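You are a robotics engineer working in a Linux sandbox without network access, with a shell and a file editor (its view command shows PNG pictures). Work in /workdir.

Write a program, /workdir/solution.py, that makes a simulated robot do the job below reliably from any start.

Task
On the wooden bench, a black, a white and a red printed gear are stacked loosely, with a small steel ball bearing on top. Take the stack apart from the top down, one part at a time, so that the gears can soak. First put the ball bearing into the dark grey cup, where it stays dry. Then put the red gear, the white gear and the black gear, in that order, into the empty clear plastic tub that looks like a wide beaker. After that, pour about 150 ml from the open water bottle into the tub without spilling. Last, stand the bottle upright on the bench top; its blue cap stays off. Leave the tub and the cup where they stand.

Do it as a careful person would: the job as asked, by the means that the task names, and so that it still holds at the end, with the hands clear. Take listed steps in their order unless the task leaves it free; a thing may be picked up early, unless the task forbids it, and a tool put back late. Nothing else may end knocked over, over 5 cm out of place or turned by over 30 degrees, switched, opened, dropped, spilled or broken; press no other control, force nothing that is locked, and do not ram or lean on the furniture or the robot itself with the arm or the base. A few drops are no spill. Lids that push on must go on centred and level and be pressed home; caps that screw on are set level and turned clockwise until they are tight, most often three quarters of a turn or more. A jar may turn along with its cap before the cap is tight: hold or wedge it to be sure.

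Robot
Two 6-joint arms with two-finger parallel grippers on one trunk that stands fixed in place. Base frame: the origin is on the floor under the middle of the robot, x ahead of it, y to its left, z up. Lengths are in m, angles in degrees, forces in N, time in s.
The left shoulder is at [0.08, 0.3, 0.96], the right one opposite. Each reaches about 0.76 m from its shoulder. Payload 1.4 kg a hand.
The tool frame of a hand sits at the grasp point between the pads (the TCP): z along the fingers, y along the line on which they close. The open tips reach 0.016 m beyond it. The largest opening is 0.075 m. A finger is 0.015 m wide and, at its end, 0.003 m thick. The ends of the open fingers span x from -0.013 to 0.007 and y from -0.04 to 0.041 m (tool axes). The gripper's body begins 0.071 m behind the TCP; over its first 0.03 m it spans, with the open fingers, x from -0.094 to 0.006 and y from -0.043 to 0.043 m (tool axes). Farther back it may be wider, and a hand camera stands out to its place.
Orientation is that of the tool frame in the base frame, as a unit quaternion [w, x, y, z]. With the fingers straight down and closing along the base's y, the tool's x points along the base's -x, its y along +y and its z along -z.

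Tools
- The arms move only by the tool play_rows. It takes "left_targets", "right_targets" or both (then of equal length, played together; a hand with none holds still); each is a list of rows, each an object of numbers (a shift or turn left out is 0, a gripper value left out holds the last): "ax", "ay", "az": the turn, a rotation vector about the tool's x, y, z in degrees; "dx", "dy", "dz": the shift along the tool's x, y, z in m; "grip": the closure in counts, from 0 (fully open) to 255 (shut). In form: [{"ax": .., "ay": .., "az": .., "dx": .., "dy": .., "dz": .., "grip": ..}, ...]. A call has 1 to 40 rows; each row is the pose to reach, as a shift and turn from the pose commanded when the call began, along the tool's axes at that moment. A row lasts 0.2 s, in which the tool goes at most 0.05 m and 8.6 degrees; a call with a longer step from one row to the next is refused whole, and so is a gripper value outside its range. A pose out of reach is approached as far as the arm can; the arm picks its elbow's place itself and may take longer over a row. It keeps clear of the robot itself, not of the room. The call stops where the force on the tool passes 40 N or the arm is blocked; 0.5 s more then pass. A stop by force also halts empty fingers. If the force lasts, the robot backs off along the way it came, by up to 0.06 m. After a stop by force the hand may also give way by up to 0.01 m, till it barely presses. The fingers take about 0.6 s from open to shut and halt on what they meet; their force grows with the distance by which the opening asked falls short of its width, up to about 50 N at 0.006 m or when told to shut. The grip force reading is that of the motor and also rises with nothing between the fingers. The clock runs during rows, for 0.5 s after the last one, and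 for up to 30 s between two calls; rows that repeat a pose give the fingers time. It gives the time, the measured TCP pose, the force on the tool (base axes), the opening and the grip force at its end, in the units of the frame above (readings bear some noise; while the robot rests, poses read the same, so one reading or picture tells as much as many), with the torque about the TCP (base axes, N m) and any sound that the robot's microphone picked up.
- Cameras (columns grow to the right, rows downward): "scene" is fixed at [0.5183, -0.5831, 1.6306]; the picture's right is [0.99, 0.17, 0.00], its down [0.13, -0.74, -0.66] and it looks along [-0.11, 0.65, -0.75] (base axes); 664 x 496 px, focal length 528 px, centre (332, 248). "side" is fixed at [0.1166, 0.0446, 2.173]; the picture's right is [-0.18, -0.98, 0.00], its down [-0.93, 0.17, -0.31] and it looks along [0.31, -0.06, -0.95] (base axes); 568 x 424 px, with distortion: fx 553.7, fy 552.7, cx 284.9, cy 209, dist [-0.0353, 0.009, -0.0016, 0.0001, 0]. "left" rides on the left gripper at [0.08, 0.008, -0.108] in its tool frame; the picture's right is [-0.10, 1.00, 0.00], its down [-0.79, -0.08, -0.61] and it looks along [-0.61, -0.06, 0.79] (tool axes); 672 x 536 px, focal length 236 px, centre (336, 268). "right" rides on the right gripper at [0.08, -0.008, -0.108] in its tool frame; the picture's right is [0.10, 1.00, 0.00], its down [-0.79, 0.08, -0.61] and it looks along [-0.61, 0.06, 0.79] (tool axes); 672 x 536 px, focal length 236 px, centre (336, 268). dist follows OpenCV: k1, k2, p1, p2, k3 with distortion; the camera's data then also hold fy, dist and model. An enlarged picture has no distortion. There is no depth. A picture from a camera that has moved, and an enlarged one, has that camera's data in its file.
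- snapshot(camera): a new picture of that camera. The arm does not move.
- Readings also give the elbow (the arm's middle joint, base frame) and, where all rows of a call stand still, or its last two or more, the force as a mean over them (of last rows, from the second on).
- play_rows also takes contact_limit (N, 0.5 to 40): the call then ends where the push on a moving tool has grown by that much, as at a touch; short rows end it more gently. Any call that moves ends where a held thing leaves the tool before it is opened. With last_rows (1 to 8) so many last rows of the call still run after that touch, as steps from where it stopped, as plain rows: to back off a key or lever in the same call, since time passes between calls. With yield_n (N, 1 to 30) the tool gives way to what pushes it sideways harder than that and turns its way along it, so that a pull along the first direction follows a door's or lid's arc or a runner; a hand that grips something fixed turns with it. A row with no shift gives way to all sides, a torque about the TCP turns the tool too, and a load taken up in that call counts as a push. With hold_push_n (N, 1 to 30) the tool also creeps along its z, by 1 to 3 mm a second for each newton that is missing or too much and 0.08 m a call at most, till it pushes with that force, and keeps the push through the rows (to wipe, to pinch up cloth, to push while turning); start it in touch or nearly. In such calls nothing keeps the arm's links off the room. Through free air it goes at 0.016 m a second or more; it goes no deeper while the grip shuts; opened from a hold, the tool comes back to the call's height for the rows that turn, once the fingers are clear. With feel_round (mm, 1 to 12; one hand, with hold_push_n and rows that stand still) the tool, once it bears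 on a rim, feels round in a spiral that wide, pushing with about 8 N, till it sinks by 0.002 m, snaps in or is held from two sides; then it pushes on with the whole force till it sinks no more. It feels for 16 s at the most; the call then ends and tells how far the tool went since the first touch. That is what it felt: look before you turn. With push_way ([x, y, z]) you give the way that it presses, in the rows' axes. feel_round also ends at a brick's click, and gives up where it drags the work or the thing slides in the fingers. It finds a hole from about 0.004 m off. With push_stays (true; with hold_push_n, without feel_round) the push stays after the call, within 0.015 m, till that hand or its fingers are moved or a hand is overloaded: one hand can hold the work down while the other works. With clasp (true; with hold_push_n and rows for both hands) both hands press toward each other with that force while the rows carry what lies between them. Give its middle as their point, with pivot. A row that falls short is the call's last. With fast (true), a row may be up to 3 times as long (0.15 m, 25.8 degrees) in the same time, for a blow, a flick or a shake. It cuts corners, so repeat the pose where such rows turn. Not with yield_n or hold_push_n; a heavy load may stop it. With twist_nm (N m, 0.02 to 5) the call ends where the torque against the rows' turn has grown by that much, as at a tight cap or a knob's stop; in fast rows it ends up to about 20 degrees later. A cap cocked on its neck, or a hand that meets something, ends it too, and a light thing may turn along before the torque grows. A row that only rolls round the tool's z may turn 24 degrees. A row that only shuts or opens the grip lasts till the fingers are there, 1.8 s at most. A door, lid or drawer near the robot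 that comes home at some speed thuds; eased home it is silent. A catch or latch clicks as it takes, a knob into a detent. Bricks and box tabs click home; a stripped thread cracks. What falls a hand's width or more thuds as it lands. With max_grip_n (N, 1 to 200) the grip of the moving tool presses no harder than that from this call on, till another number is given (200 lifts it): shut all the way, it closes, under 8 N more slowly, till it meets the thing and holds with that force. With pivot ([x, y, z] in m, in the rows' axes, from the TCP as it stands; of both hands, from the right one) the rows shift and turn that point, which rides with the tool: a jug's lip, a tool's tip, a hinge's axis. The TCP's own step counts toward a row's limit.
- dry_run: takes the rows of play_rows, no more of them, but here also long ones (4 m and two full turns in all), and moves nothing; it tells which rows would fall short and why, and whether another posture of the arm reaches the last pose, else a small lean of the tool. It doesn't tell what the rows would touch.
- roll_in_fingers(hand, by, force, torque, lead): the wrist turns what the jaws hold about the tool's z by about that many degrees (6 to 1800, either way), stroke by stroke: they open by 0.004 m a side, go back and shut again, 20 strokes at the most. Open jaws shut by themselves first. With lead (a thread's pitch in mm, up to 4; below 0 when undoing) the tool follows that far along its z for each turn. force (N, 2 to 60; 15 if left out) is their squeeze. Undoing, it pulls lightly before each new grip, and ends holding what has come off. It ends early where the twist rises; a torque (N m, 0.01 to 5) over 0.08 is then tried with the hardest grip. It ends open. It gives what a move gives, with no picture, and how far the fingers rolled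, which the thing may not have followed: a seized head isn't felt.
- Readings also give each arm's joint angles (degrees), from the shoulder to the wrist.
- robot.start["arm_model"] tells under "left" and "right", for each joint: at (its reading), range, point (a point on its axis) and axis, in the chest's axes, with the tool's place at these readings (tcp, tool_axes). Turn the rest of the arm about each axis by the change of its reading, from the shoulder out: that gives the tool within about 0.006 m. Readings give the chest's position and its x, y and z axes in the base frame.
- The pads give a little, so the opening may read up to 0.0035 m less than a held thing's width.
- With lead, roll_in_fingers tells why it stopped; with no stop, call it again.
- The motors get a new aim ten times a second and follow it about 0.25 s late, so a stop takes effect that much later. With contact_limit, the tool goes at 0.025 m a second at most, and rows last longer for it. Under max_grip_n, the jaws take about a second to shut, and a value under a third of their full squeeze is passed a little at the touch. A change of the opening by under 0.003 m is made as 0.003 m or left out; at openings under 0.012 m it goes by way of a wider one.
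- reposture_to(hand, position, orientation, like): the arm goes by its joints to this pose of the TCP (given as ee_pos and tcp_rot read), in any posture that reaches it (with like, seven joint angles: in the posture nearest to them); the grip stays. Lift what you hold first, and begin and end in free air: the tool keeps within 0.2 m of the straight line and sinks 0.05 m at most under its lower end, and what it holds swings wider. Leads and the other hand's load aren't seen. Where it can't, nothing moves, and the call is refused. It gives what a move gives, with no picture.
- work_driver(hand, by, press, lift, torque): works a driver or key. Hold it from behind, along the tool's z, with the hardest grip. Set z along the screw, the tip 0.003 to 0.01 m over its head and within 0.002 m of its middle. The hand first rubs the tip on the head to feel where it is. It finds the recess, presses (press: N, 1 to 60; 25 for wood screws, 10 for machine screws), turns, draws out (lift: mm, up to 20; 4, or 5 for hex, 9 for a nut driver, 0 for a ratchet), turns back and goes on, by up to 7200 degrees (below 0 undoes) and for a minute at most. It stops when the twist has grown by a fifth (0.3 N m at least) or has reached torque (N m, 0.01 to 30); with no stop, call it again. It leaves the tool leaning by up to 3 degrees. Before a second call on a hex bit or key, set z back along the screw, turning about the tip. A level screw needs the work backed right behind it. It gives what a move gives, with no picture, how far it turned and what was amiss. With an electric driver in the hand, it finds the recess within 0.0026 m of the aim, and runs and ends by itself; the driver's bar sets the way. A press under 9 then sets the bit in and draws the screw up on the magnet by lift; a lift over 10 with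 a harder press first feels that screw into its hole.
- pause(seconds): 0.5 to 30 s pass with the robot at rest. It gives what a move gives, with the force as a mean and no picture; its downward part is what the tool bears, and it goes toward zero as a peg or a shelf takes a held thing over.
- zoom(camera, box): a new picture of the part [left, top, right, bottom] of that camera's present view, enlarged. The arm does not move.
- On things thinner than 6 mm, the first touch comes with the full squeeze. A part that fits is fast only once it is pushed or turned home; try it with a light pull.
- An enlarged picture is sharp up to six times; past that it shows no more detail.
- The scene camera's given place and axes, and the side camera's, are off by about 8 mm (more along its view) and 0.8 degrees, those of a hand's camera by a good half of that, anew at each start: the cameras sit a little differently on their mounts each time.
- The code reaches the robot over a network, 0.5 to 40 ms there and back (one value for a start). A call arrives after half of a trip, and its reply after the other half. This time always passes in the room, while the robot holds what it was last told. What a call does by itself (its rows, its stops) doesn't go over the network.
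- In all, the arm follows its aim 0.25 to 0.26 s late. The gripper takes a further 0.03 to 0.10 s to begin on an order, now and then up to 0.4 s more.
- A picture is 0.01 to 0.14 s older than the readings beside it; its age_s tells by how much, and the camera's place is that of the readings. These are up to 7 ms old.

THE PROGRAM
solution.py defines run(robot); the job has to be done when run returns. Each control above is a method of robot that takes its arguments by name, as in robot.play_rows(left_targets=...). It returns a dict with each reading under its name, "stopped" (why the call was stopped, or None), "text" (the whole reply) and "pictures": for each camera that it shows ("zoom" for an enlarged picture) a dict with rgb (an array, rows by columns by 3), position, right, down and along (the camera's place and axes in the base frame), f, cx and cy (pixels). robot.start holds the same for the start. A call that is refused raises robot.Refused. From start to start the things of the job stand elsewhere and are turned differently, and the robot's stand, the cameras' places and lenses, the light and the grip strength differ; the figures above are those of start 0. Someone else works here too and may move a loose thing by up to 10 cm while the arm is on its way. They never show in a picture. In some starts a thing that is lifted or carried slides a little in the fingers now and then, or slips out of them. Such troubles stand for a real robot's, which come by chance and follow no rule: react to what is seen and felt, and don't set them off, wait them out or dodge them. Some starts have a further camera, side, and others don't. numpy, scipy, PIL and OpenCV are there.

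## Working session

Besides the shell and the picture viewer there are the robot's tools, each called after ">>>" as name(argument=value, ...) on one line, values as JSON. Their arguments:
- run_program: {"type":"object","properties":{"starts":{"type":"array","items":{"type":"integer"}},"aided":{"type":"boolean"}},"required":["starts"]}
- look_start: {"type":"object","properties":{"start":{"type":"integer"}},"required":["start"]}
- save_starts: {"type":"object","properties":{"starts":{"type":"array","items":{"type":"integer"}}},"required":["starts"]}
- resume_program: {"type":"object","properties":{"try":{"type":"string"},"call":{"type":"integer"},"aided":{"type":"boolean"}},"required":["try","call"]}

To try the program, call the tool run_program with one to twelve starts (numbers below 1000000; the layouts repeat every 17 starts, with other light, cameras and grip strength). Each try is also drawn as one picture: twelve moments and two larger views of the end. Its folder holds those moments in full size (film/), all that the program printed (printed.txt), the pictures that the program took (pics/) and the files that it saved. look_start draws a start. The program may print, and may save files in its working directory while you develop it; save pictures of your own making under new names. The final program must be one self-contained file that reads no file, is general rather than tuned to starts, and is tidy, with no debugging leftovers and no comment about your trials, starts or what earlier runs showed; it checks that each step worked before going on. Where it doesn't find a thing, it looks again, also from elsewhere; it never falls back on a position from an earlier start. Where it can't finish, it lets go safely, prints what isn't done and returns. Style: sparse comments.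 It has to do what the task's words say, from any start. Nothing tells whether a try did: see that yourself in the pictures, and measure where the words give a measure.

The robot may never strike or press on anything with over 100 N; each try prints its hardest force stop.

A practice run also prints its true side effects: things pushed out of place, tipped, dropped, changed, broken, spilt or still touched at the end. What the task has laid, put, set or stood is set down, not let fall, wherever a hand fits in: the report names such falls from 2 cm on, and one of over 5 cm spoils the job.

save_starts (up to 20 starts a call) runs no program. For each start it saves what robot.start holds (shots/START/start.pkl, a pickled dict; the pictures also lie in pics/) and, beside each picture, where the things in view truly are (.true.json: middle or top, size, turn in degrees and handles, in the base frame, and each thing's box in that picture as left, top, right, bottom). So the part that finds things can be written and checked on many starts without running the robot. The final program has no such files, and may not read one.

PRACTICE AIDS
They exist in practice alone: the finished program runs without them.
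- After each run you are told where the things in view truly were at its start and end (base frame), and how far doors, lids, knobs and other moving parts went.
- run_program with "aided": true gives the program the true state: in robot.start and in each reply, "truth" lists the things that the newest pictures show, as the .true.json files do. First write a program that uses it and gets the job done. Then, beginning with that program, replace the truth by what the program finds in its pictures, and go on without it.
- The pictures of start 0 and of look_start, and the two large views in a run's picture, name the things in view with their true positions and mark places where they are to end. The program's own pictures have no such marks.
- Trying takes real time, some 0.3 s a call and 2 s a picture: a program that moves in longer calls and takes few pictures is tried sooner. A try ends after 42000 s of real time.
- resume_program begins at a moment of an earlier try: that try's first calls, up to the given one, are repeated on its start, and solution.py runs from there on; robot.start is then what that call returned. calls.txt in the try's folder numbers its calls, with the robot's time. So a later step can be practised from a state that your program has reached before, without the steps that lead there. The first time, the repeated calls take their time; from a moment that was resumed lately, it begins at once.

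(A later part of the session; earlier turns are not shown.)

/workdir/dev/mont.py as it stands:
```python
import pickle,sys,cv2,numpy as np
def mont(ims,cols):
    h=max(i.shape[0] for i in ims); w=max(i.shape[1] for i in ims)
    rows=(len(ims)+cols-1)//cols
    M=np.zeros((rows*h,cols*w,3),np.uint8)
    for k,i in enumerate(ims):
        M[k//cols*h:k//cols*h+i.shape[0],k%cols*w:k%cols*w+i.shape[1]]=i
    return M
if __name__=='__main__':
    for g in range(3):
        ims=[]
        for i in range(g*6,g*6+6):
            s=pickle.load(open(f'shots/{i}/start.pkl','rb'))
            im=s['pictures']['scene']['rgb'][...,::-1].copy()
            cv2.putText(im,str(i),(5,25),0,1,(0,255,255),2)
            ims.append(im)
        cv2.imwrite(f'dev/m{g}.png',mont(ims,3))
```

>>> run_program(starts=[270,271,272,273,274,275,276,277,278,279])

```text
start 270: the program ran to its end; ended at 470 s after 285 calls; force stops 0; side effects: none; picture: runs/044_start270/film.png
truly, at the start (base frame, m): ball bearing middle [0.54, 0.02, 0.907], turned -90.0 degrees; grey bead cup middle [0.582, 0.138, 0.888], turned 76.0 degrees; red printed gear middle [0.54, 0.02, 0.894], turned -90.0 degrees; clear soak tub middle [0.575, -0.181, 0.888], turned 169.0 degrees; white printed gear middle [0.54, 0.02, 0.874], turned -90.0 degrees; black printed gear middle [0.54, 0.02, 0.857], turned -90.0 degrees; distilled water bottle middle [0.508, -0.308, 0.944], turned 20.0 degrees; finishing bench top top [0.68, 0.16, 0.85], turned -90.0 degrees; lid middle [0.6, -0.33, 0.858], turned -90.0 degrees; support scrap middle [0.695, 0.173, 0.86], turned -97.0 degrees; sponge middle [0.73, 0.29, 0.866]; tools drawer middle [0.623, 0.41, 0.652], slid to 0.0 (shut 0.0, open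 0.38); yellow scrap tray middle [0.725, 0.165, 0.87], turned 0.0 degrees; support scrap middle [0.725, 0.165, 0.86], turned -88.0 degrees; kitchen scale tare button middle [0.714, 0.525, 0.869], slid to -0.0 (shut 0.0, open 0.002); support scrap middle [0.755, 0.157, 0.86], turned -79.0 degrees
truly, at the end (base frame, m): ball bearing middle [0.584, 0.139, 0.865], turned -105.0 degrees; grey bead cup middle [0.582, 0.139, 0.888], turned 75.0 degrees; red printed gear middle [0.591, -0.185, 0.876], turned -104.0 degrees; clear soak tub middle [0.573, -0.19, 0.888], turned 168.0 degrees; white printed gear middle [0.559, -0.194, 0.876], turned -82.0 degrees; black printed gear middle [0.558, -0.195, 0.897], turned -77.0 degrees; distilled water bottle middle [0.517, -0.307, 0.944], turned 18.0 degrees; finishing bench top top [0.68, 0.16, 0.85], turned -90.0 degrees; lid middle [0.6, -0.33, 0.858], turned -90.0 degrees; white filament offcut middle [0.685, -0.41, 0.851], turned -110.0 degrees
truly, parts that move: tools drawer slides from 0 (shut) to 380 (open) mm: 0 at the start, 0 to 0 on the way, 0 at the end; kitchen scale tare button slides from 0 (shut) to 2 (open) mm: -0 at the start, -0 to -0 on the way, -0 at the end; brass insert of the green block slides from 0 (shut) to 6 (open) mm: 0 at the start, 0 to 0 on the way, 0 at the end; brass insert of the grey block slides from 0 (shut) to 6 (open) mm: 0 at the start, 0 to 0 on the way, 0 at the end; brass insert of the white block slides from 0 (shut) to 6 (open) mm: 0 at the start, 0 to 0 on the way, 0 at the end; dryer dial turns from -35 (shut) to 35 (open) degrees: -35 at the start, -35 to -35 on the way, -35 at the end
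the right hand doesn't come to rest at the black
Done, with about 146 ml poured.

start 271: the program ran to its end; ended at 365 s after 237 calls; force stops 0; side effects: none; picture: runs/044_start271/film.png
truly, at the start (base frame, m): ball bearing middle [0.59, 0.02, 0.907], turned -90.0 degrees; grey bead cup middle [0.572, 0.107, 0.888], turned -173.0 degrees; red printed gear middle [0.59, 0.02, 0.894], turned -90.0 degrees; clear soak tub middle [0.518, -0.144, 0.888], turned 104.0 degrees; white printed gear middle [0.59, 0.02, 0.874], turned -90.0 degrees; black printed gear middle [0.59, 0.02, 0.857], turned -90.0 degrees; distilled water bottle middle [0.66, -0.24, 0.944], turned 102.0 degrees; finishing bench top top [0.73, 0.16, 0.85], turned -90.0 degrees; lid middle [0.65, -0.33, 0.858], turned -90.0 degrees; white filament offcut middle [0.735, -0.41, 0.851], turned -110.0 degrees; support scrap middle [0.745, 0.173, 0.86], turned -97.0 degrees; tools drawer middle [0.673, 0.41, 0.652], slid to 0.0 (shut 0.0, open 0.38); sponge middle [0.78, 0.29, 0.866]; grey printed cover plate middle [0.78, -0.345, 0.86], turned 0.0 degrees; sanding block middle [0.79, -0.24, 0.865], turned -5.0 degrees; yellow scrap tray middle [0.775, 0.165, 0.87], turned 0.0 degrees
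truly, at the end (base frame, m): ball bearing middle [0.575, 0.105, 0.857], turned -89.0 degrees; grey bead cup middle [0.571, 0.106, 0.888], turned -173.0 degrees; red printed gear middle [0.528, -0.14, 0.864], turned -94.0 degrees; clear soak tub middle [0.514, -0.15, 0.888], turned 107.0 degrees; white printed gear middle [0.502, -0.157, 0.876], turned -109.0 degrees; black printed gear middle [0.503, -0.157, 0.896], turned -92.0 degrees; distilled water bottle middle [0.663, -0.241, 0.944], turned 102.0 degrees; finishing bench top top [0.73, 0.16, 0.85], turned -90.0 degrees; lid middle [0.65, -0.33, 0.858], turned -90.0 degrees
truly, parts that move: tools drawer slides from 0 (shut) to 380 (open) mm: 0 at the start, 0 to 0 on the way, 0 at the end; brass insert of the white block slides from 0 (shut) to 6 (open) mm: 0 at the start, 0 to 0 on the way, 0 at the end; brass insert of the green block slides from 0 (shut) to 6 (open) mm: 0 at the start, 0 to 0 on the way, 0 at the end; brass insert of the grey block slides from 0 (shut) to 6 (open) mm: 0 at the start, 0 to 0 on the way, 0 at the end; insert press switch turns from -35 (shut) to 35 (open) degrees: -35 at the start, -35 to -35 on the way, -35 at the end
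Done, with about 144 ml poured.

start 272: the program ran to its end; ended at 364 s after 241 calls; force stops 0; side effects: none; picture: runs/044_start272/film.png
truly, at the start (base frame, m): ball bearing middle [0.54, -0.03, 0.907], turned -90.0 degrees; grey bead cup middle [0.502, 0.136, 0.888], turned -101.0 degrees; red printed gear middle [0.54, -0.03, 0.894], turned -90.0 degrees; clear soak tub middle [0.488, -0.242, 0.888], turned 26.0 degrees; white printed gear middle [0.54, -0.03, 0.874], turned -90.0 degrees; black printed gear middle [0.54, -0.03, 0.857], turned -90.0 degrees; distilled water bottle middle [0.635, -0.195, 0.944], turned -22.0 degrees; finishing bench top top [0.68, 0.11, 0.85], turned -90.0 degrees; lid middle [0.6, -0.38, 0.858], turned -90.0 degrees; tools drawer middle [0.623, 0.36, 0.652], slid to 0.0 (shut 0.0, open 0.38); sponge middle [0.73, 0.24, 0.866]; support scrap middle [0.695, 0.123, 0.86], turned -97.0 degrees; kitchen scale tare button middle [0.714, 0.475, 0.869], slid to -0.0 (shut 0.0, open 0.002); yellow scrap tray middle [0.725, 0.115, 0.87], turned 0.0 degrees; support scrap middle [0.725, 0.115, 0.86], turned -88.0 degrees; support scrap middle [0.755, 0.107, 0.86], turned -79.0 degrees
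truly, at the end (base frame, m): ball bearing middle [0.504, 0.135, 0.857], turned -74.0 degrees; grey bead cup middle [0.502, 0.135, 0.888], turned -103.0 degrees; red printed gear middle [0.502, -0.245, 0.864], turned -110.0 degrees; clear soak tub middle [0.485, -0.245, 0.888], turned 25.0 degrees; white printed gear middle [0.47, -0.244, 0.877], turned -119.0 degrees; black printed gear middle [0.476, -0.244, 0.897], turned -110.0 degrees; distilled water bottle middle [0.633, -0.192, 0.944], turned -8.0 degrees; finishing bench top top [0.68, 0.11, 0.85], turned -90.0 degrees; lid middle [0.6, -0.38, 0.858], turned -90.0 degrees; white filament offcut middle [0.685, -0.46, 0.851], turned -110.0 degrees
truly, parts that move: tools drawer slides from 0 (shut) to 380 (open) mm: 0 at the start, 0 to 0 on the way, 0 at the end; kitchen scale tare button slides from 0 (shut) to 2 (open) mm: -0 at the start, -0 to -0 on the way, -0 at the end; brass insert of the grey block slides from 0 (shut) to 6 (open) mm: 0 at the start, 0 to 0 on the way, 0 at the end; brass insert of the green block slides from 0 (shut) to 6 (open) mm: 0 at the start, 0 to 0 on the way, 0 at the end; brass insert of the white block slides from 0 (shut) to 6 (open) mm: 0 at the start, 0 to 0 on the way, 0 at the end; insert press switch turns from -35 (shut) to 35 (open) degrees: -35 at the start, -35 to -35 on the way, -35 at the end
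Done, with about 168 ml poured.

start 273: the program ran to its end; ended at 370 s after 256 calls; force stops 0; side effects: none; picture: runs/044_start273/film.png
truly, at the start (base frame, m): ball bearing middle [0.54, 0.07, 0.907], turned -90.0 degrees; grey bead cup middle [0.506, 0.191, 0.888], turned 105.0 degrees; red printed gear middle [0.54, 0.07, 0.894], turned -90.0 degrees; clear soak tub middle [0.442, -0.042, 0.888], turned -91.0 degrees; white printed gear middle [0.54, 0.07, 0.874], turned -90.0 degrees; black printed gear middle [0.54, 0.07, 0.857], turned -90.0 degrees; distilled water bottle middle [0.504, -0.189, 0.944], turned 80.0 degrees; finishing bench top top [0.68, 0.21, 0.85], turned -90.0 degrees; lid middle [0.6, -0.28, 0.858], turned -90.0 degrees; support scrap middle [0.695, 0.223, 0.86], turned -97.0 degrees; sponge middle [0.73, 0.34, 0.866]; grey printed cover plate middle [0.73, -0.295, 0.86], turned 0.0 degrees; yellow scrap tray middle [0.725, 0.215, 0.87], turned 0.0 degrees; support scrap middle [0.725, 0.215, 0.86], turned -88.0 degrees; pliers middle [0.718, -0.452, 0.858], turned -82.0 degrees; tools drawer middle [0.623, 0.46, 0.652], slid to 0.0 (shut 0.0, open 0.38)
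truly, at the end (base frame, m): ball bearing middle [0.517, 0.188, 0.857], turned -133.0 degrees; grey bead cup middle [0.501, 0.192, 0.888], turned 108.0 degrees; red printed gear middle [0.424, -0.056, 0.876], turned -70.0 degrees; clear soak tub middle [0.447, -0.048, 0.888], turned -87.0 degrees; white printed gear middle [0.456, -0.043, 0.878], turned -100.0 degrees; black printed gear middle [0.46, -0.042, 0.897], turned -104.0 degrees; distilled water bottle middle [0.509, -0.187, 0.944], turned 87.0 degrees; finishing bench top top [0.68, 0.21, 0.85], turned -90.0 degrees; lid middle [0.6, -0.28, 0.858], turned -90.0 degrees
truly, parts that move: tools drawer slides from 0 (shut) to 380 (open) mm: 0 at the start, 0 to 0 on the way, 0 at the end; brass insert of the grey block slides from 0 (shut) to 6 (open) mm: 0 at the start, 0 to 0 on the way, 0 at the end; dryer dial turns from -35 (shut) to 35 (open) degrees: -35 at the start, -35 to -35 on the way, -35 at the end; brass insert of the green block slides from 0 (shut) to 6 (open) mm: 0 at the start, 0 to 0 on the way, 0 at the end; brass insert of the white block slides from 0 (shut) to 6 (open) mm: 0 at the start, 0 to 0 on the way, 0 at the end
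Done, with about 168 ml poured.

start 274: the program ran to its end; ended at 376 s after 261 calls; force stops 0; side effects: none; picture: runs/044_start274/film.png
truly, at the start (base frame, m): ball bearing middle [0.54, 0.02, 0.907], turned -90.0 degrees; grey bead cup middle [0.513, 0.23, 0.888], turned -148.0 degrees; red printed gear middle [0.54, 0.02, 0.894], turned -90.0 degrees; clear soak tub middle [0.478, -0.169, 0.888], turned -103.0 degrees; white printed gear middle [0.54, 0.02, 0.874], turned -90.0 degrees; black printed gear middle [0.54, 0.02, 0.857], turned -90.0 degrees; distilled water bottle middle [0.588, -0.179, 0.944], turned 171.0 degrees; finishing bench top top [0.68, 0.16, 0.85], turned -90.0 degrees; lid middle [0.6, -0.33, 0.858], turned -90.0 degrees; support scrap middle [0.695, 0.173, 0.86], turned -97.0 degrees; sponge middle [0.73, 0.29, 0.866]; grey printed cover plate middle [0.73, -0.345, 0.86], turned 0.0 degrees; tools drawer middle [0.623, 0.41, 0.652], slid to 0.0 (shut 0.0, open 0.38); sanding block middle [0.74, -0.24, 0.865], turned -5.0 degrees; yellow scrap tray middle [0.725, 0.165, 0.87], turned 0.0 degrees; support scrap middle [0.725, 0.165, 0.86], turned -88.0 degrees
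truly, at the end (base frame, m): ball bearing middle [0.521, 0.229, 0.857], turned -124.0 degrees; grey bead cup middle [0.512, 0.231, 0.888], turned -146.0 degrees; red printed gear middle [0.493, -0.165, 0.864], turned -113.0 degrees; clear soak tub middle [0.477, -0.171, 0.888], turned -105.0 degrees; white printed gear middle [0.47, -0.172, 0.88], turned -117.0 degrees; black printed gear middle [0.464, -0.172, 0.897], turned -94.0 degrees; distilled water bottle middle [0.587, -0.179, 0.944], turned 168.0 degrees; finishing bench top top [0.68, 0.16, 0.85], turned -90.0 degrees; lid middle [0.6, -0.33, 0.858], turned -90.0 degrees
truly, parts that move: tools drawer slides from 0 (shut) to 380 (open) mm: 0 at the start, 0 to 0 on the way, 0 at the end; dryer dial turns from -35 (shut) to 35 (open) degrees: -35 at the start, -35 to -35 on the way, -35 at the end; brass insert of the white block slides from 0 (shut) to 6 (open) mm: 0 at the start, 0 to 0 on the way, 0 at the end; brass insert of the green block slides from 0 (shut) to 6 (open) mm: 0 at the start, 0 to 0 on the way, 0 at the end; brass insert of the grey block slides from 0 (shut) to 6 (open) mm: 0 at the start, 0 to 0 on the way, 0 at the end; insert press switch turns from -35 (shut) to 35 (open) degrees: -35 at the start, -35 to -35 on the way, -35 at the end
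Done, with about 162 ml poured.

start 275: the program ran to its end; ended at 411 s after 271 calls; force stops 0; side effects: none; picture: runs/044_start275/film.png
truly, at the start (base frame, m): ball bearing middle [0.54, 0.07, 0.907], turned -90.0 degrees; grey bead cup middle [0.58, 0.168, 0.888], turned 17.0 degrees; red printed gear middle [0.54, 0.07, 0.894], turned -90.0 degrees; clear soak tub middle [0.472, -0.036, 0.888], turned 179.0 degrees; white printed gear middle [0.54, 0.07, 0.874], turned -90.0 degrees; black printed gear middle [0.54, 0.07, 0.857], turned -90.0 degrees; distilled water bottle middle [0.534, -0.18, 0.944], turned -135.0 degrees; finishing bench top top [0.68, 0.21, 0.85], turned -90.0 degrees; lid middle [0.6, -0.28, 0.858], turned -90.0 degrees; support scrap middle [0.695, 0.223, 0.86], turned -97.0 degrees; grey printed cover plate middle [0.73, -0.295, 0.86], turned 0.0 degrees; sponge middle [0.73, 0.34, 0.866]; yellow scrap tray middle [0.725, 0.215, 0.87], turned 0.0 degrees; support scrap middle [0.725, 0.215, 0.86], turned -88.0 degrees; pliers middle [0.718, -0.452, 0.858], turned -82.0 degrees; sanding block middle [0.74, -0.19, 0.865], turned -5.0 degrees
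truly, at the end (base frame, m): ball bearing middle [0.592, 0.164, 0.857], turned -75.0 degrees; grey bead cup middle [0.581, 0.169, 0.888], turned 17.0 degrees; red printed gear middle [0.49, -0.044, 0.864], turned -100.0 degrees; clear soak tub middle [0.475, -0.036, 0.888], turned 178.0 degrees; white printed gear middle [0.462, -0.031, 0.877], turned -101.0 degrees; black printed gear middle [0.464, -0.031, 0.896], turned -88.0 degrees; distilled water bottle middle [0.537, -0.182, 0.944], turned -135.0 degrees; finishing bench top top [0.68, 0.21, 0.85], turned -90.0 degrees; lid middle [0.6, -0.28, 0.858], turned -90.0 degrees
truly, parts that move: dryer dial turns from -35 (shut) to 35 (open) degrees: -35 at the start, -35 to -35 on the way, -35 at the end; brass insert of the green block slides from 0 (shut) to 6 (open) mm: 0 at the start, 0 to 0 on the way, 0 at the end; brass insert of the white block slides from 0 (shut) to 6 (open) mm: 0 at the start, 0 to 0 on the way, 0 at the end; brass insert of the grey block slides from 0 (shut) to 6 (open) mm: 0 at the start, 0 to 0 on the way, 0 at the end; insert press switch turns from -35 (shut) to 35 (open) degrees: -35 at the start, -35 to -35 on the way, -35 at the end
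Done, with about 149 ml poured.

start 276: the program ran to its end; ended at 401 s after 259 calls; force stops 0; side effects: none; picture: runs/044_start276/film.png
truly, at the start (base frame, m): ball bearing middle [0.59, 0.02, 0.907], turned -90.0 degrees; grey bead cup middle [0.555, 0.173, 0.888], turned 23.0 degrees; red printed gear middle [0.59, 0.02, 0.894], turned -90.0 degrees; clear soak tub middle [0.566, -0.102, 0.888], turned -158.0 degrees; white printed gear middle [0.59, 0.02, 0.874], turned -90.0 degrees; black printed gear middle [0.59, 0.02, 0.857], turned -90.0 degrees; distilled water bottle middle [0.575, -0.241, 0.944], turned -128.0 degrees; finishing bench top top [0.73, 0.16, 0.85], turned -90.0 degrees; lid middle [0.65, -0.33, 0.858], turned -90.0 degrees; support scrap middle [0.745, 0.173, 0.86], turned -97.0 degrees; tools drawer middle [0.673, 0.41, 0.652], slid to 0.0 (shut 0.0, open 0.38); sponge middle [0.78, 0.29, 0.866]; grey printed cover plate middle [0.78, -0.345, 0.86], turned 0.0 degrees; sanding block middle [0.79, -0.24, 0.865], turned -5.0 degrees; yellow scrap tray middle [0.775, 0.165, 0.87], turned 0.0 degrees; support scrap middle [0.775, 0.165, 0.86], turned -88.0 degrees
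truly, at the end (base frame, m): ball bearing middle [0.557, 0.174, 0.857], turned -76.0 degrees; grey bead cup middle [0.555, 0.176, 0.888], turned 23.0 degrees; red printed gear middle [0.581, -0.099, 0.874], turned -101.0 degrees; clear soak tub middle [0.565, -0.106, 0.888], turned -155.0 degrees; white printed gear middle [0.549, -0.108, 0.877], turned -41.0 degrees; black printed gear middle [0.553, -0.11, 0.898], turned -48.0 degrees; distilled water bottle middle [0.581, -0.244, 0.944], turned -129.0 degrees; finishing bench top top [0.73, 0.16, 0.85], turned -90.0 degrees; lid middle [0.65, -0.33, 0.858], turned -90.0 degrees
truly, parts that move: tools drawer slides from 0 (shut) to 380 (open) mm: 0 at the start, 0 to 0 on the way, 0 at the end; brass insert of the white block slides from 0 (shut) to 6 (open) mm: 0 at the start, 0 to 0 on the way, 0 at the end; brass insert of the green block slides from 0 (shut) to 6 (open) mm: 0 at the start, 0 to 0 on the way, 0 at the end; brass insert of the grey block slides from 0 (shut) to 6 (open) mm: 0 at the start, 0 to 0 on the way, 0 at the end; insert press switch turns from -35 (shut) to 35 (open) degrees: -35 at the start, -35 to -35 on the way, -35 at the end; dryer dial turns from -35 (shut) to 35 (open) degrees: -35 at the start, -35 to -35 on the way, -35 at the end
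Done, with about 165 ml poured.

start 277: the program ran to its end; ended at 387 s after 282 calls; force stops 0; side effects: none; picture: runs/044_start277/film.png
truly, at the start (base frame, m): ball bearing middle [0.49, -0.03, 0.907], turned -90.0 degrees; grey bead cup middle [0.46, 0.067, 0.888], turned -38.0 degrees; red printed gear middle [0.49, -0.03, 0.894], turned -90.0 degrees; clear soak tub middle [0.413, -0.16, 0.888], turned -159.0 degrees; white printed gear middle [0.49, -0.03, 0.874], turned -90.0 degrees; black printed gear middle [0.49, -0.03, 0.857], turned -90.0 degrees; distilled water bottle middle [0.57, -0.224, 0.944], turned 12.0 degrees; finishing bench top top [0.63, 0.11, 0.85], turned -90.0 degrees; lid middle [0.55, -0.38, 0.858], turned -90.0 degrees; white filament offcut middle [0.635, -0.46, 0.851], turned -110.0 degrees; sanding block middle [0.69, -0.29, 0.865], turned -5.0 degrees; sponge middle [0.68, 0.24, 0.866]; grey printed cover plate middle [0.68, -0.395, 0.86], turned 0.0 degrees; grey printed block middle [0.675, -0.18, 0.857], turned -90.0 degrees; tools drawer middle [0.573, 0.36, 0.652], slid to 0.0 (shut 0.0, open 0.38); support scrap middle [0.645, 0.123, 0.86], turned -97.0 degrees
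truly, at the end (base frame, m): ball bearing middle [0.46, 0.067, 0.857], turned -81.0 degrees; grey bead cup middle [0.46, 0.067, 0.888], turned -39.0 degrees; red printed gear middle [0.428, -0.157, 0.864], turned -107.0 degrees; clear soak tub middle [0.423, -0.162, 0.888], turned -163.0 degrees; white printed gear middle [0.429, -0.158, 0.884], turned -107.0 degrees; black printed gear middle [0.435, -0.158, 0.901], turned -100.0 degrees; distilled water bottle middle [0.564, -0.227, 0.944], turned 10.0 degrees; finishing bench top top [0.63, 0.11, 0.85], turned -90.0 degrees; lid middle [0.55, -0.38, 0.858], turned -90.0 degrees; kitchen scale tare button middle [0.664, 0.475, 0.869], slid to -0.0 (shut 0.0, open 0.002); grey printed cover plate middle [0.68, -0.395, 0.86], turned 0.0 degrees; pliers middle [0.668, -0.552, 0.858], turned -82.0 degrees; sanding block middle [0.69, -0.29, 0.865], turned -5.0 degrees
truly, parts that move: tools drawer slides from 0 (shut) to 380 (open) mm: 0 at the start, 0 to 0 on the way, 0 at the end; kitchen scale tare button slides from 0 (shut) to 2 (open) mm: -0 at the start, -0 to -0 on the way, -0 at the end; brass insert of the green block slides from 0 (shut) to 6 (open) mm: 0 at the start, 0 to 0 on the way, 0 at the end; brass insert of the grey block slides from 0 (shut) to 6 (open) mm: 0 at the start, 0 to 0 on the way, 0 at the end; brass insert of the white block slides from 0 (shut) to 6 (open) mm: 0 at the start, 0 to 0 on the way, 0 at the end; insert press switch turns from -35 (shut) to 35 (open) degrees: -35 at the start, -35 to -35 on the way, -35 at the end
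the bottle has slid down in the fingers
Done, with about 149 ml poured.

start 278: the program ran to its end; ended at 365 s after 250 calls; force stops 0; side effects: none; picture: runs/044_start278/film.png
truly, at the start (base frame, m): ball bearing middle [0.54, 0.07, 0.907], turned -90.0 degrees; grey bead cup middle [0.475, 0.27, 0.888], turned -101.0 degrees; red printed gear middle [0.54, 0.07, 0.894], turned -90.0 degrees; clear soak tub middle [0.52, -0.068, 0.888], turned -7.0 degrees; white printed gear middle [0.54, 0.07, 0.874], turned -90.0 degrees; black printed gear middle [0.54, 0.07, 0.857], turned -90.0 degrees; distilled water bottle middle [0.655, -0.074, 0.944], turned -163.0 degrees; finishing bench top top [0.68, 0.21, 0.85], turned -90.0 degrees; lid middle [0.6, -0.28, 0.858], turned -90.0 degrees; grey printed cover plate middle [0.73, -0.295, 0.86], turned 0.0 degrees; pliers middle [0.718, -0.452, 0.858], turned -82.0 degrees; sanding block middle [0.74, -0.19, 0.865], turned -5.0 degrees; grey printed block middle [0.725, -0.08, 0.857], turned -90.0 degrees; support scrap middle [0.695, 0.223, 0.86], turned -97.0 degrees; dryer dial middle [0.794, -0.45, 0.887], turned to -35.0 degrees (shut -35.0, open 35.0); tools drawer middle [0.623, 0.46, 0.652], slid to 0.0 (shut 0.0, open 0.38)
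truly, at the end (base frame, m): ball bearing middle [0.475, 0.27, 0.857], turned -77.0 degrees; grey bead cup middle [0.476, 0.269, 0.888], turned -102.0 degrees; red printed gear middle [0.531, -0.063, 0.864], turned -96.0 degrees; clear soak tub middle [0.514, -0.066, 0.888], turned -4.0 degrees; white printed gear middle [0.503, -0.075, 0.878], turned -98.0 degrees; black printed gear middle [0.508, -0.054, 0.895], turned -53.0 degrees; distilled water bottle middle [0.657, -0.074, 0.944], turned -163.0 degrees; finishing bench top top [0.68, 0.21, 0.85], turned -90.0 degrees; lid middle [0.6, -0.28, 0.858], turned -90.0 degrees
truly, parts that move: dryer dial turns from -35 (shut) to 35 (open) degrees: -35 at the start, -35 to -35 on the way, -35 at the end; tools drawer slides from 0 (shut) to 380 (open) mm: 0 at the start, 0 to 0 on the way, 0 at the end; brass insert of the white block slides from 0 (shut) to 6 (open) mm: 0 at the start, 0 to 0 on the way, 0 at the end; brass insert of the green block slides from 0 (shut) to 6 (open) mm: 0 at the start, 0 to 0 on the way, 0 at the end; brass insert of the grey block slides from 0 (shut) to 6 (open) mm: 0 at the start, 0 to 0 on the way, 0 at the end; insert press switch turns from -35 (shut) to 35 (open) degrees: -35 at the start, -35 to -35 on the way, -35 at the end
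Done, with about 160 ml poured.

start 279: the program ran to its end; ended at 387 s after 265 calls; force stops 0; side effects: none; picture: runs/044_start279/film.png
truly, at the start (base frame, m): ball bearing middle [0.54, 0.07, 0.907], turned -90.0 degrees; grey bead cup middle [0.531, 0.166, 0.888], turned 168.0 degrees; red printed gear middle [0.54, 0.07, 0.894], turned -90.0 degrees; clear soak tub middle [0.484, -0.174, 0.888], turned 68.0 degrees; white printed gear middle [0.54, 0.07, 0.874], turned -90.0 degrees; black printed gear middle [0.54, 0.07, 0.857], turned -90.0 degrees; distilled water bottle middle [0.634, -0.096, 0.944], turned 115.0 degrees; finishing bench top top [0.68, 0.21, 0.85], turned -90.0 degrees; lid middle [0.6, -0.28, 0.858], turned -90.0 degrees; support scrap middle [0.695, 0.223, 0.86], turned -97.0 degrees; grey printed cover plate middle [0.73, -0.295, 0.86], turned 0.0 degrees; sponge middle [0.73, 0.34, 0.866]; yellow scrap tray middle [0.725, 0.215, 0.87], turned 0.0 degrees; support scrap middle [0.725, 0.215, 0.86], turned -88.0 degrees; pliers middle [0.718, -0.452, 0.858], turned -82.0 degrees; sanding block middle [0.74, -0.19, 0.865], turned -5.0 degrees
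truly, at the end (base frame, m): ball bearing middle [0.532, 0.164, 0.857], turned -83.0 degrees; grey bead cup middle [0.531, 0.165, 0.888], turned 169.0 degrees; red printed gear middle [0.499, -0.171, 0.864], turned -118.0 degrees; clear soak tub middle [0.482, -0.175, 0.888], turned 65.0 degrees; white printed gear middle [0.468, -0.174, 0.877], turned -115.0 degrees; black printed gear middle [0.47, -0.18, 0.896], turned -168.0 degrees; distilled water bottle middle [0.648, -0.097, 0.944], turned 117.0 degrees; finishing bench top top [0.68, 0.21, 0.85], turned -90.0 degrees; lid middle [0.6, -0.28, 0.858], turned -90.0 degrees
truly, parts that move: dryer dial turns from -35 (shut) to 35 (open) degrees: -35 at the start, -35 to -35 on the way, -35 at the end; brass insert of the white block slides from 0 (shut) to 6 (open) mm: 0 at the start, 0 to 0 on the way, 0 at the end; brass insert of the green block slides from 0 (shut) to 6 (open) mm: 0 at the start, 0 to 0 on the way, 0 at the end; brass insert of the grey block slides from 0 (shut) to 6 (open) mm: 0 at the start, 0 to 0 on the way, 0 at the end; insert press switch turns from -35 (shut) to 35 (open) degrees: -35 at the start, -35 to -35 on the way, -35 at the end
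Done, with about 144 ml poured.
```

```bash
cd /workdir/dev; python3 fp.py 44 5 270 271 272 273 274; cp a.png a1.png; python3 fp.py 44 5 275 276 277 278 279; cp a.png a2.png; cat t21.py; cat meas.py
```

```text
import sys
exec(open('/workdir/solution.py').read().split('# ---- dev')[0]); exec(open('/workdir/dev/dbg.py').read())
exec(open('t8.py').read().split("if __name__")[0].split('\n',1)[1])
ims=[]
for run in sys.argv[1:]:
    L=load(run)[0]; idx=[i for i,e in enumerate(L) if e['tag']=='find bottle' and e['cam']=='scene']
    lev=[i for i,e in enumerate(L) if e['tag'].startswith('dev_level') and e.get('fits')]
    for i in (idx[0],(lev or idx)[-1]):
        n,g,f,A,s=L[i]['fits'][0]; im=unwrap(View(L[i]['pic']),f,A,lambda z:.0315+0*z,135,225,.02,.13,n=110); ims.append(im)
        cv2.putText(im,run,(30,430),0,.5,(0,0,255),2)
show(ims,14)


# ---- dev measures
_water,_check=Job.water,Job.check_bottle
def dev_spill(self):
    if not hasattr(self,'spill_at'): self.spill_at=self.at['tub'].copy()
    self.scene.look(self.spill_at+.02*UP,.14)
def dev_level(self):
    arm=self.arms[1]; b=self.at['bottle']
    self.watch(arm,b+.1*UP,60,bearing_of(b-shoulder('right')))
    arm.measure(SHAPES['bottle'],b+arm.offset,.04,.03,3.5,(1,1),.1); self.park(arm)
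def water(self):
    dev_spill(self); _water(self)
def check(self):
    _check(self); dev_spill(self)
Job.water,Job.check_bottle=water,check
```

View /workdir/dev/a1.png

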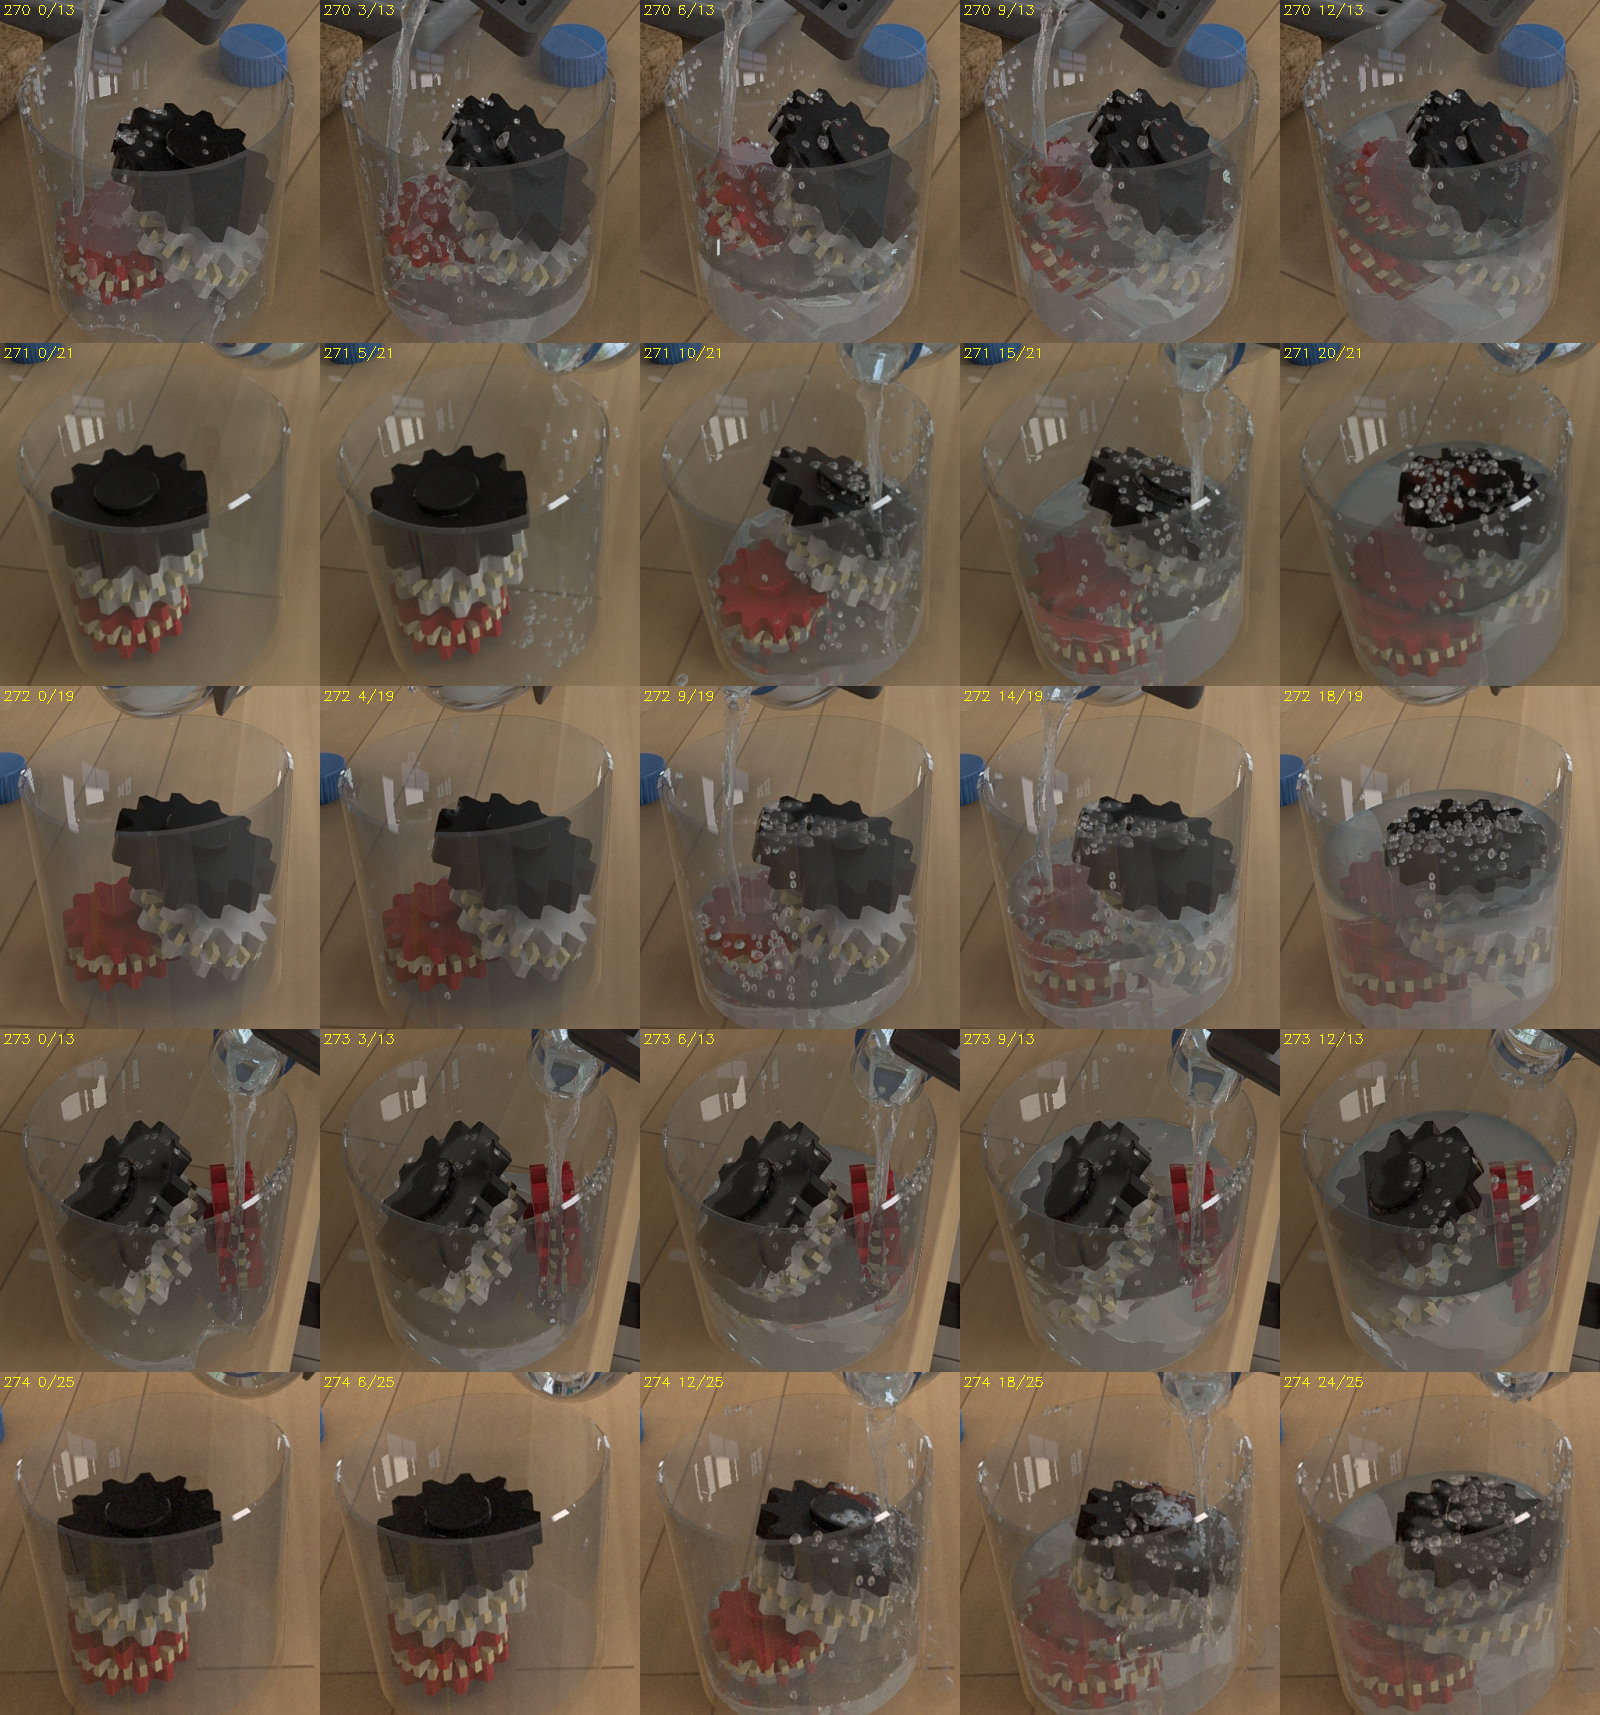

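View /workdir/dev/a2.png

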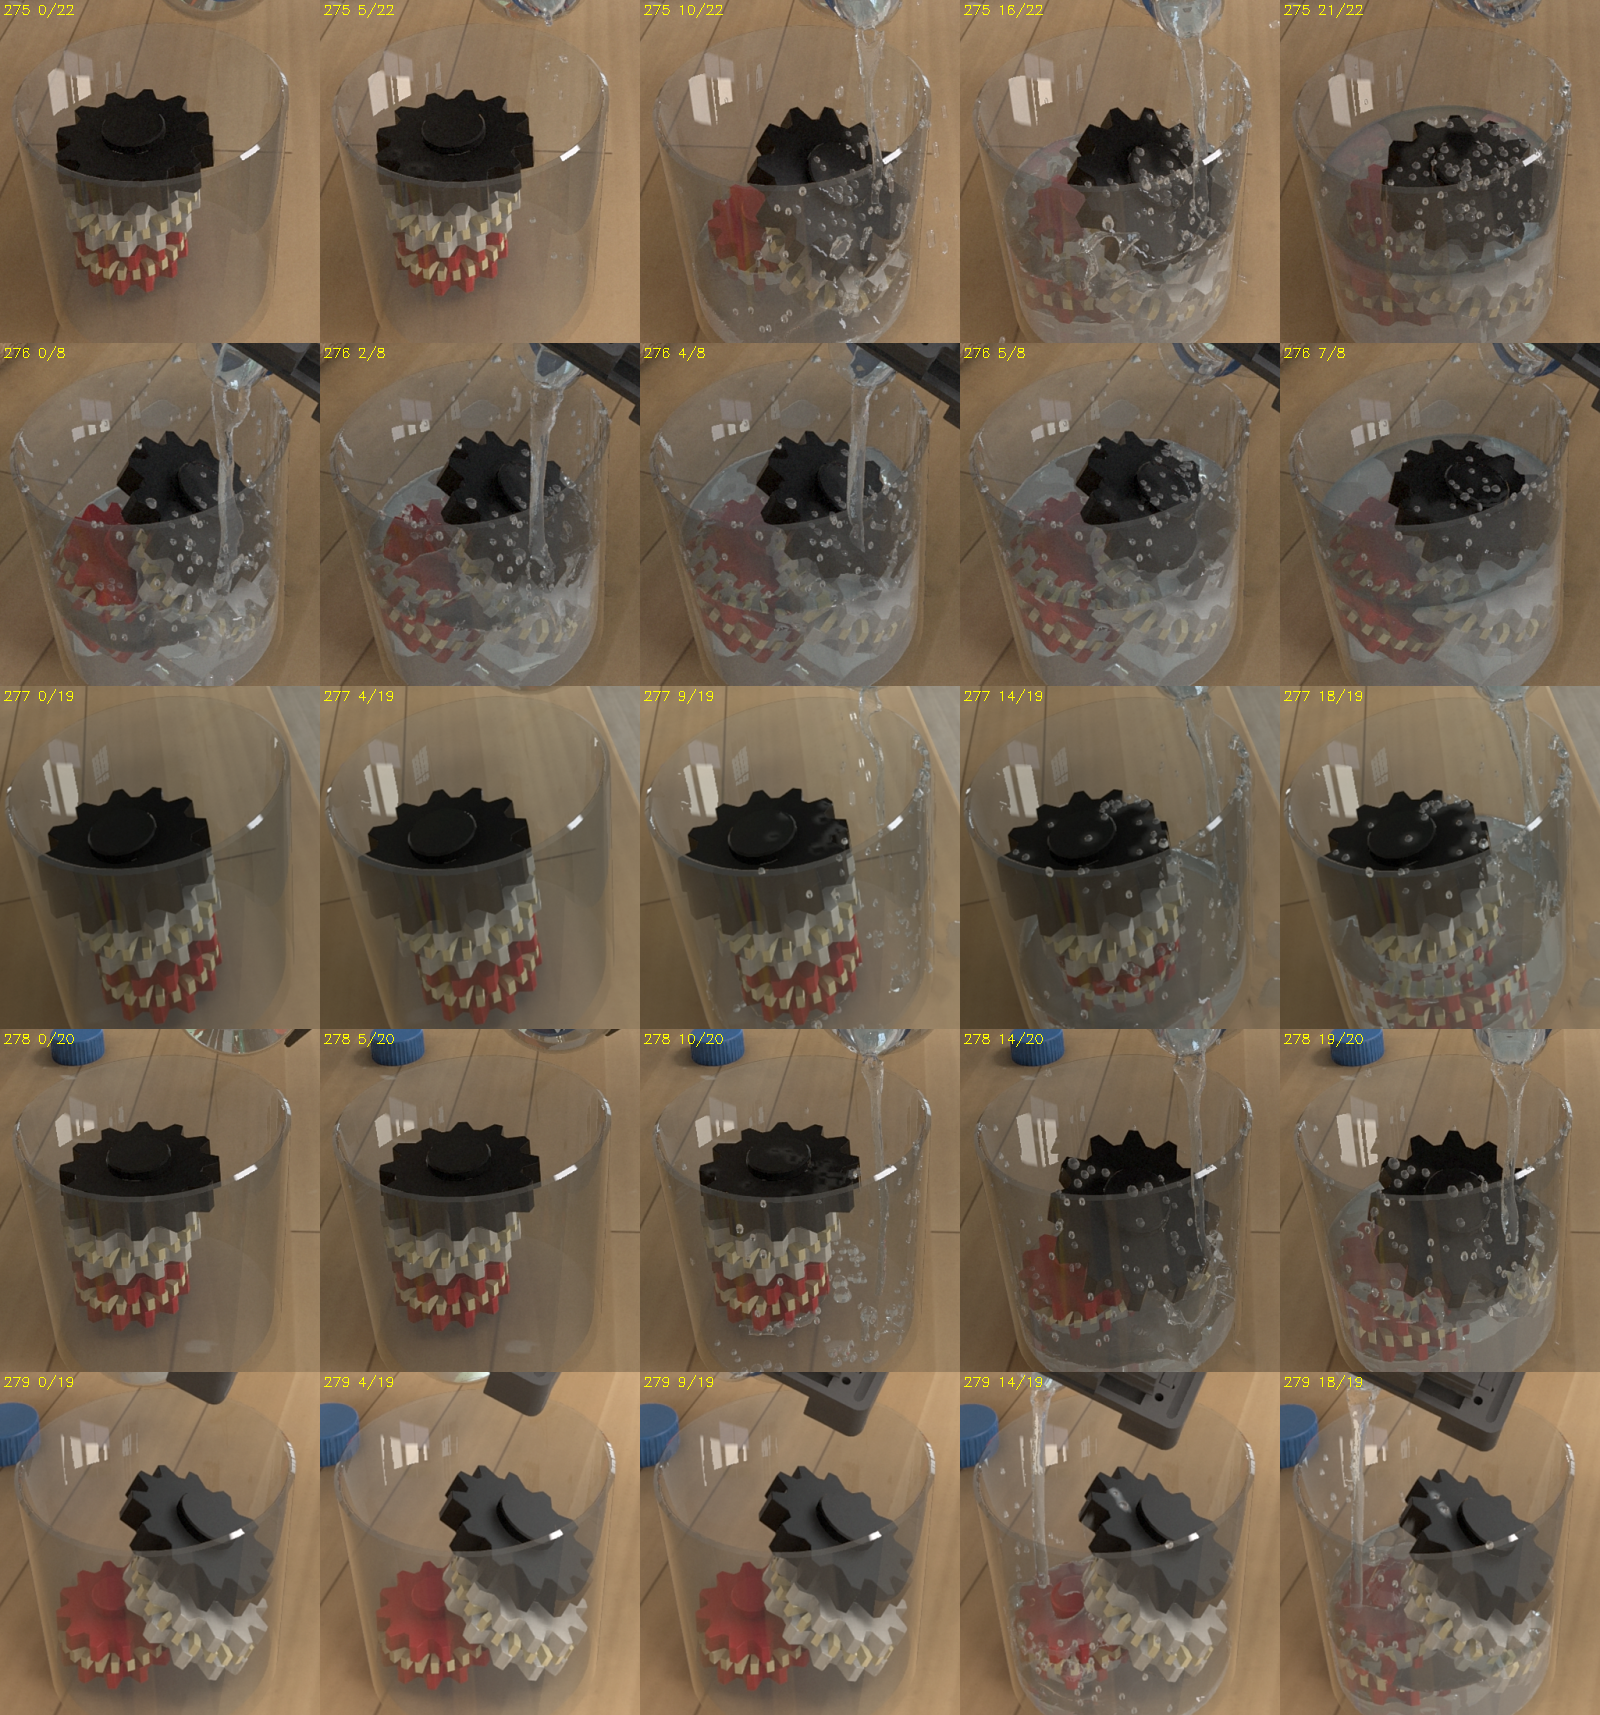

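```bash
cd /workdir/dev; ls ../runs/044_start274 ../runs/044_start274/film; ls ../runs/044_start274/pics | tail -8; cat ../runs/044_start274/pics/$(ls ../runs/044_start274/pics | grep json | tail -1); cat t8.py | head -30
```

```text
../runs/044_start274:
calls.txt
film
film.png
pics
printed.txt
solution.py

../runs/044_start274/film:
00_0s.png
01_24s.png
02_41s.png
03_68s.png
04_87s.png
05_111s.png
06_137s.png
07_177s.png
08_213s.png
09_265s.png
10_312s.png
11_376s.png
281_zoom.json
281_zoom.png
283_zoom.json
283_zoom.png
288_zoom.json
288_zoom.png
299_zoom.json
299_zoom.png
{"position": [0.8453, 0.5114, 1.5164], "right": [-0.8357, 0.5493, 0.0], "down": [0.3316, 0.5045, -0.7972], "along": [-0.4379, -0.6662, -0.6037], "f": 2363.8, "cx": 758.3, "cy": 216.6, "age_s": 0.051}for f in('k','v0','s','dbg'): exec(open(f'/workdir/dev/{f}.py').read())
def unwrap(v,foot,axes,rad,a0,a1,z0,z1,s=4000,n=200):
    to=(v.eye-foot)@axes; R=axes@turn(2,bearing_of(to))
    a,z=np.meshgrid(np.radians(np.linspace(a0,a1,n)),np.arange(z1,z0,-1/s)); r=rad(z)
    P=np.stack([r*np.cos(a),r*np.sin(a),z],-1)@R.T+foot
    im=cv2.remap(v.rgb[...,::-1],(v.pixel(P)-.5).astype(np.float32),None,cv2.INTER_CUBIC); im=np.clip(im*1.7,0,255).astype(np.uint8)
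    for t in np.arange(0,.2,.01):
        y=int(round((z1-t)*s)); cv2.line(im,(0,y),(8,y),(0,255,0)); cv2.line(im,(n//2-3,y),(n//2+3,y),(0,255,0)); cv2.putText(im,'%d'%round(t*1000),(9,y+4),0,.35,(0,255,255))
    return im
if __name__=='__main__':
  ims=[]
  rt=lambda z:.0384+(z-.003)*(.0462-.0384)/.072
  L=load(12)[0]; e=L[6]; v=View(e['pic']); f,A,s=locate(v,SHAPES['tub'],truefoot(e,'clear soak tub'),reach=.03,lean=2); print(f,leanof(A),s)
  f,A,s=locate(View(L[7]['pic']),SHAPES['tub'],f,reach=.01,lean=2); print(f,leanof(A),s)
  for i in(7,17,19,21):
    v=View(L[i]['pic']); ims.append(np.vstack([unwrap(v,f,A,rt,-85,85,-.005,.05),unwrap(v,f,A,rt,95,265,-.005,.05)]))
  for run,i in((12,2),(12,23),(11,37)):
    e=load(run)[0][i]; v=View(e['pic']); f,A,s=locate(v,SHAPES['bottle'],truefoot(e,'distilled water bottle'),reach=.03,lean=1); print(f,leanof(A),s)
    ims.append(unwrap(v,f,A,lambda z:.0315+0*z,100,260,.02,.13))
  L=load(11)[0]; v=View(L[7]['pic']); f,A,s=locate(v,SHAPES['tub'],truefoot(L[7],'clear soak tub'),reach=.04,lean=2); print(f,leanof(A),s)
  v=View(L[34]['pic']); ims.append(np.vstack([unwrap(v,f,A,rt,-85,85,-.005,.05),unwrap(v,f,A,rt,95,265,-.005,.05)]))
  show(ims,8,sc=1.2)
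```

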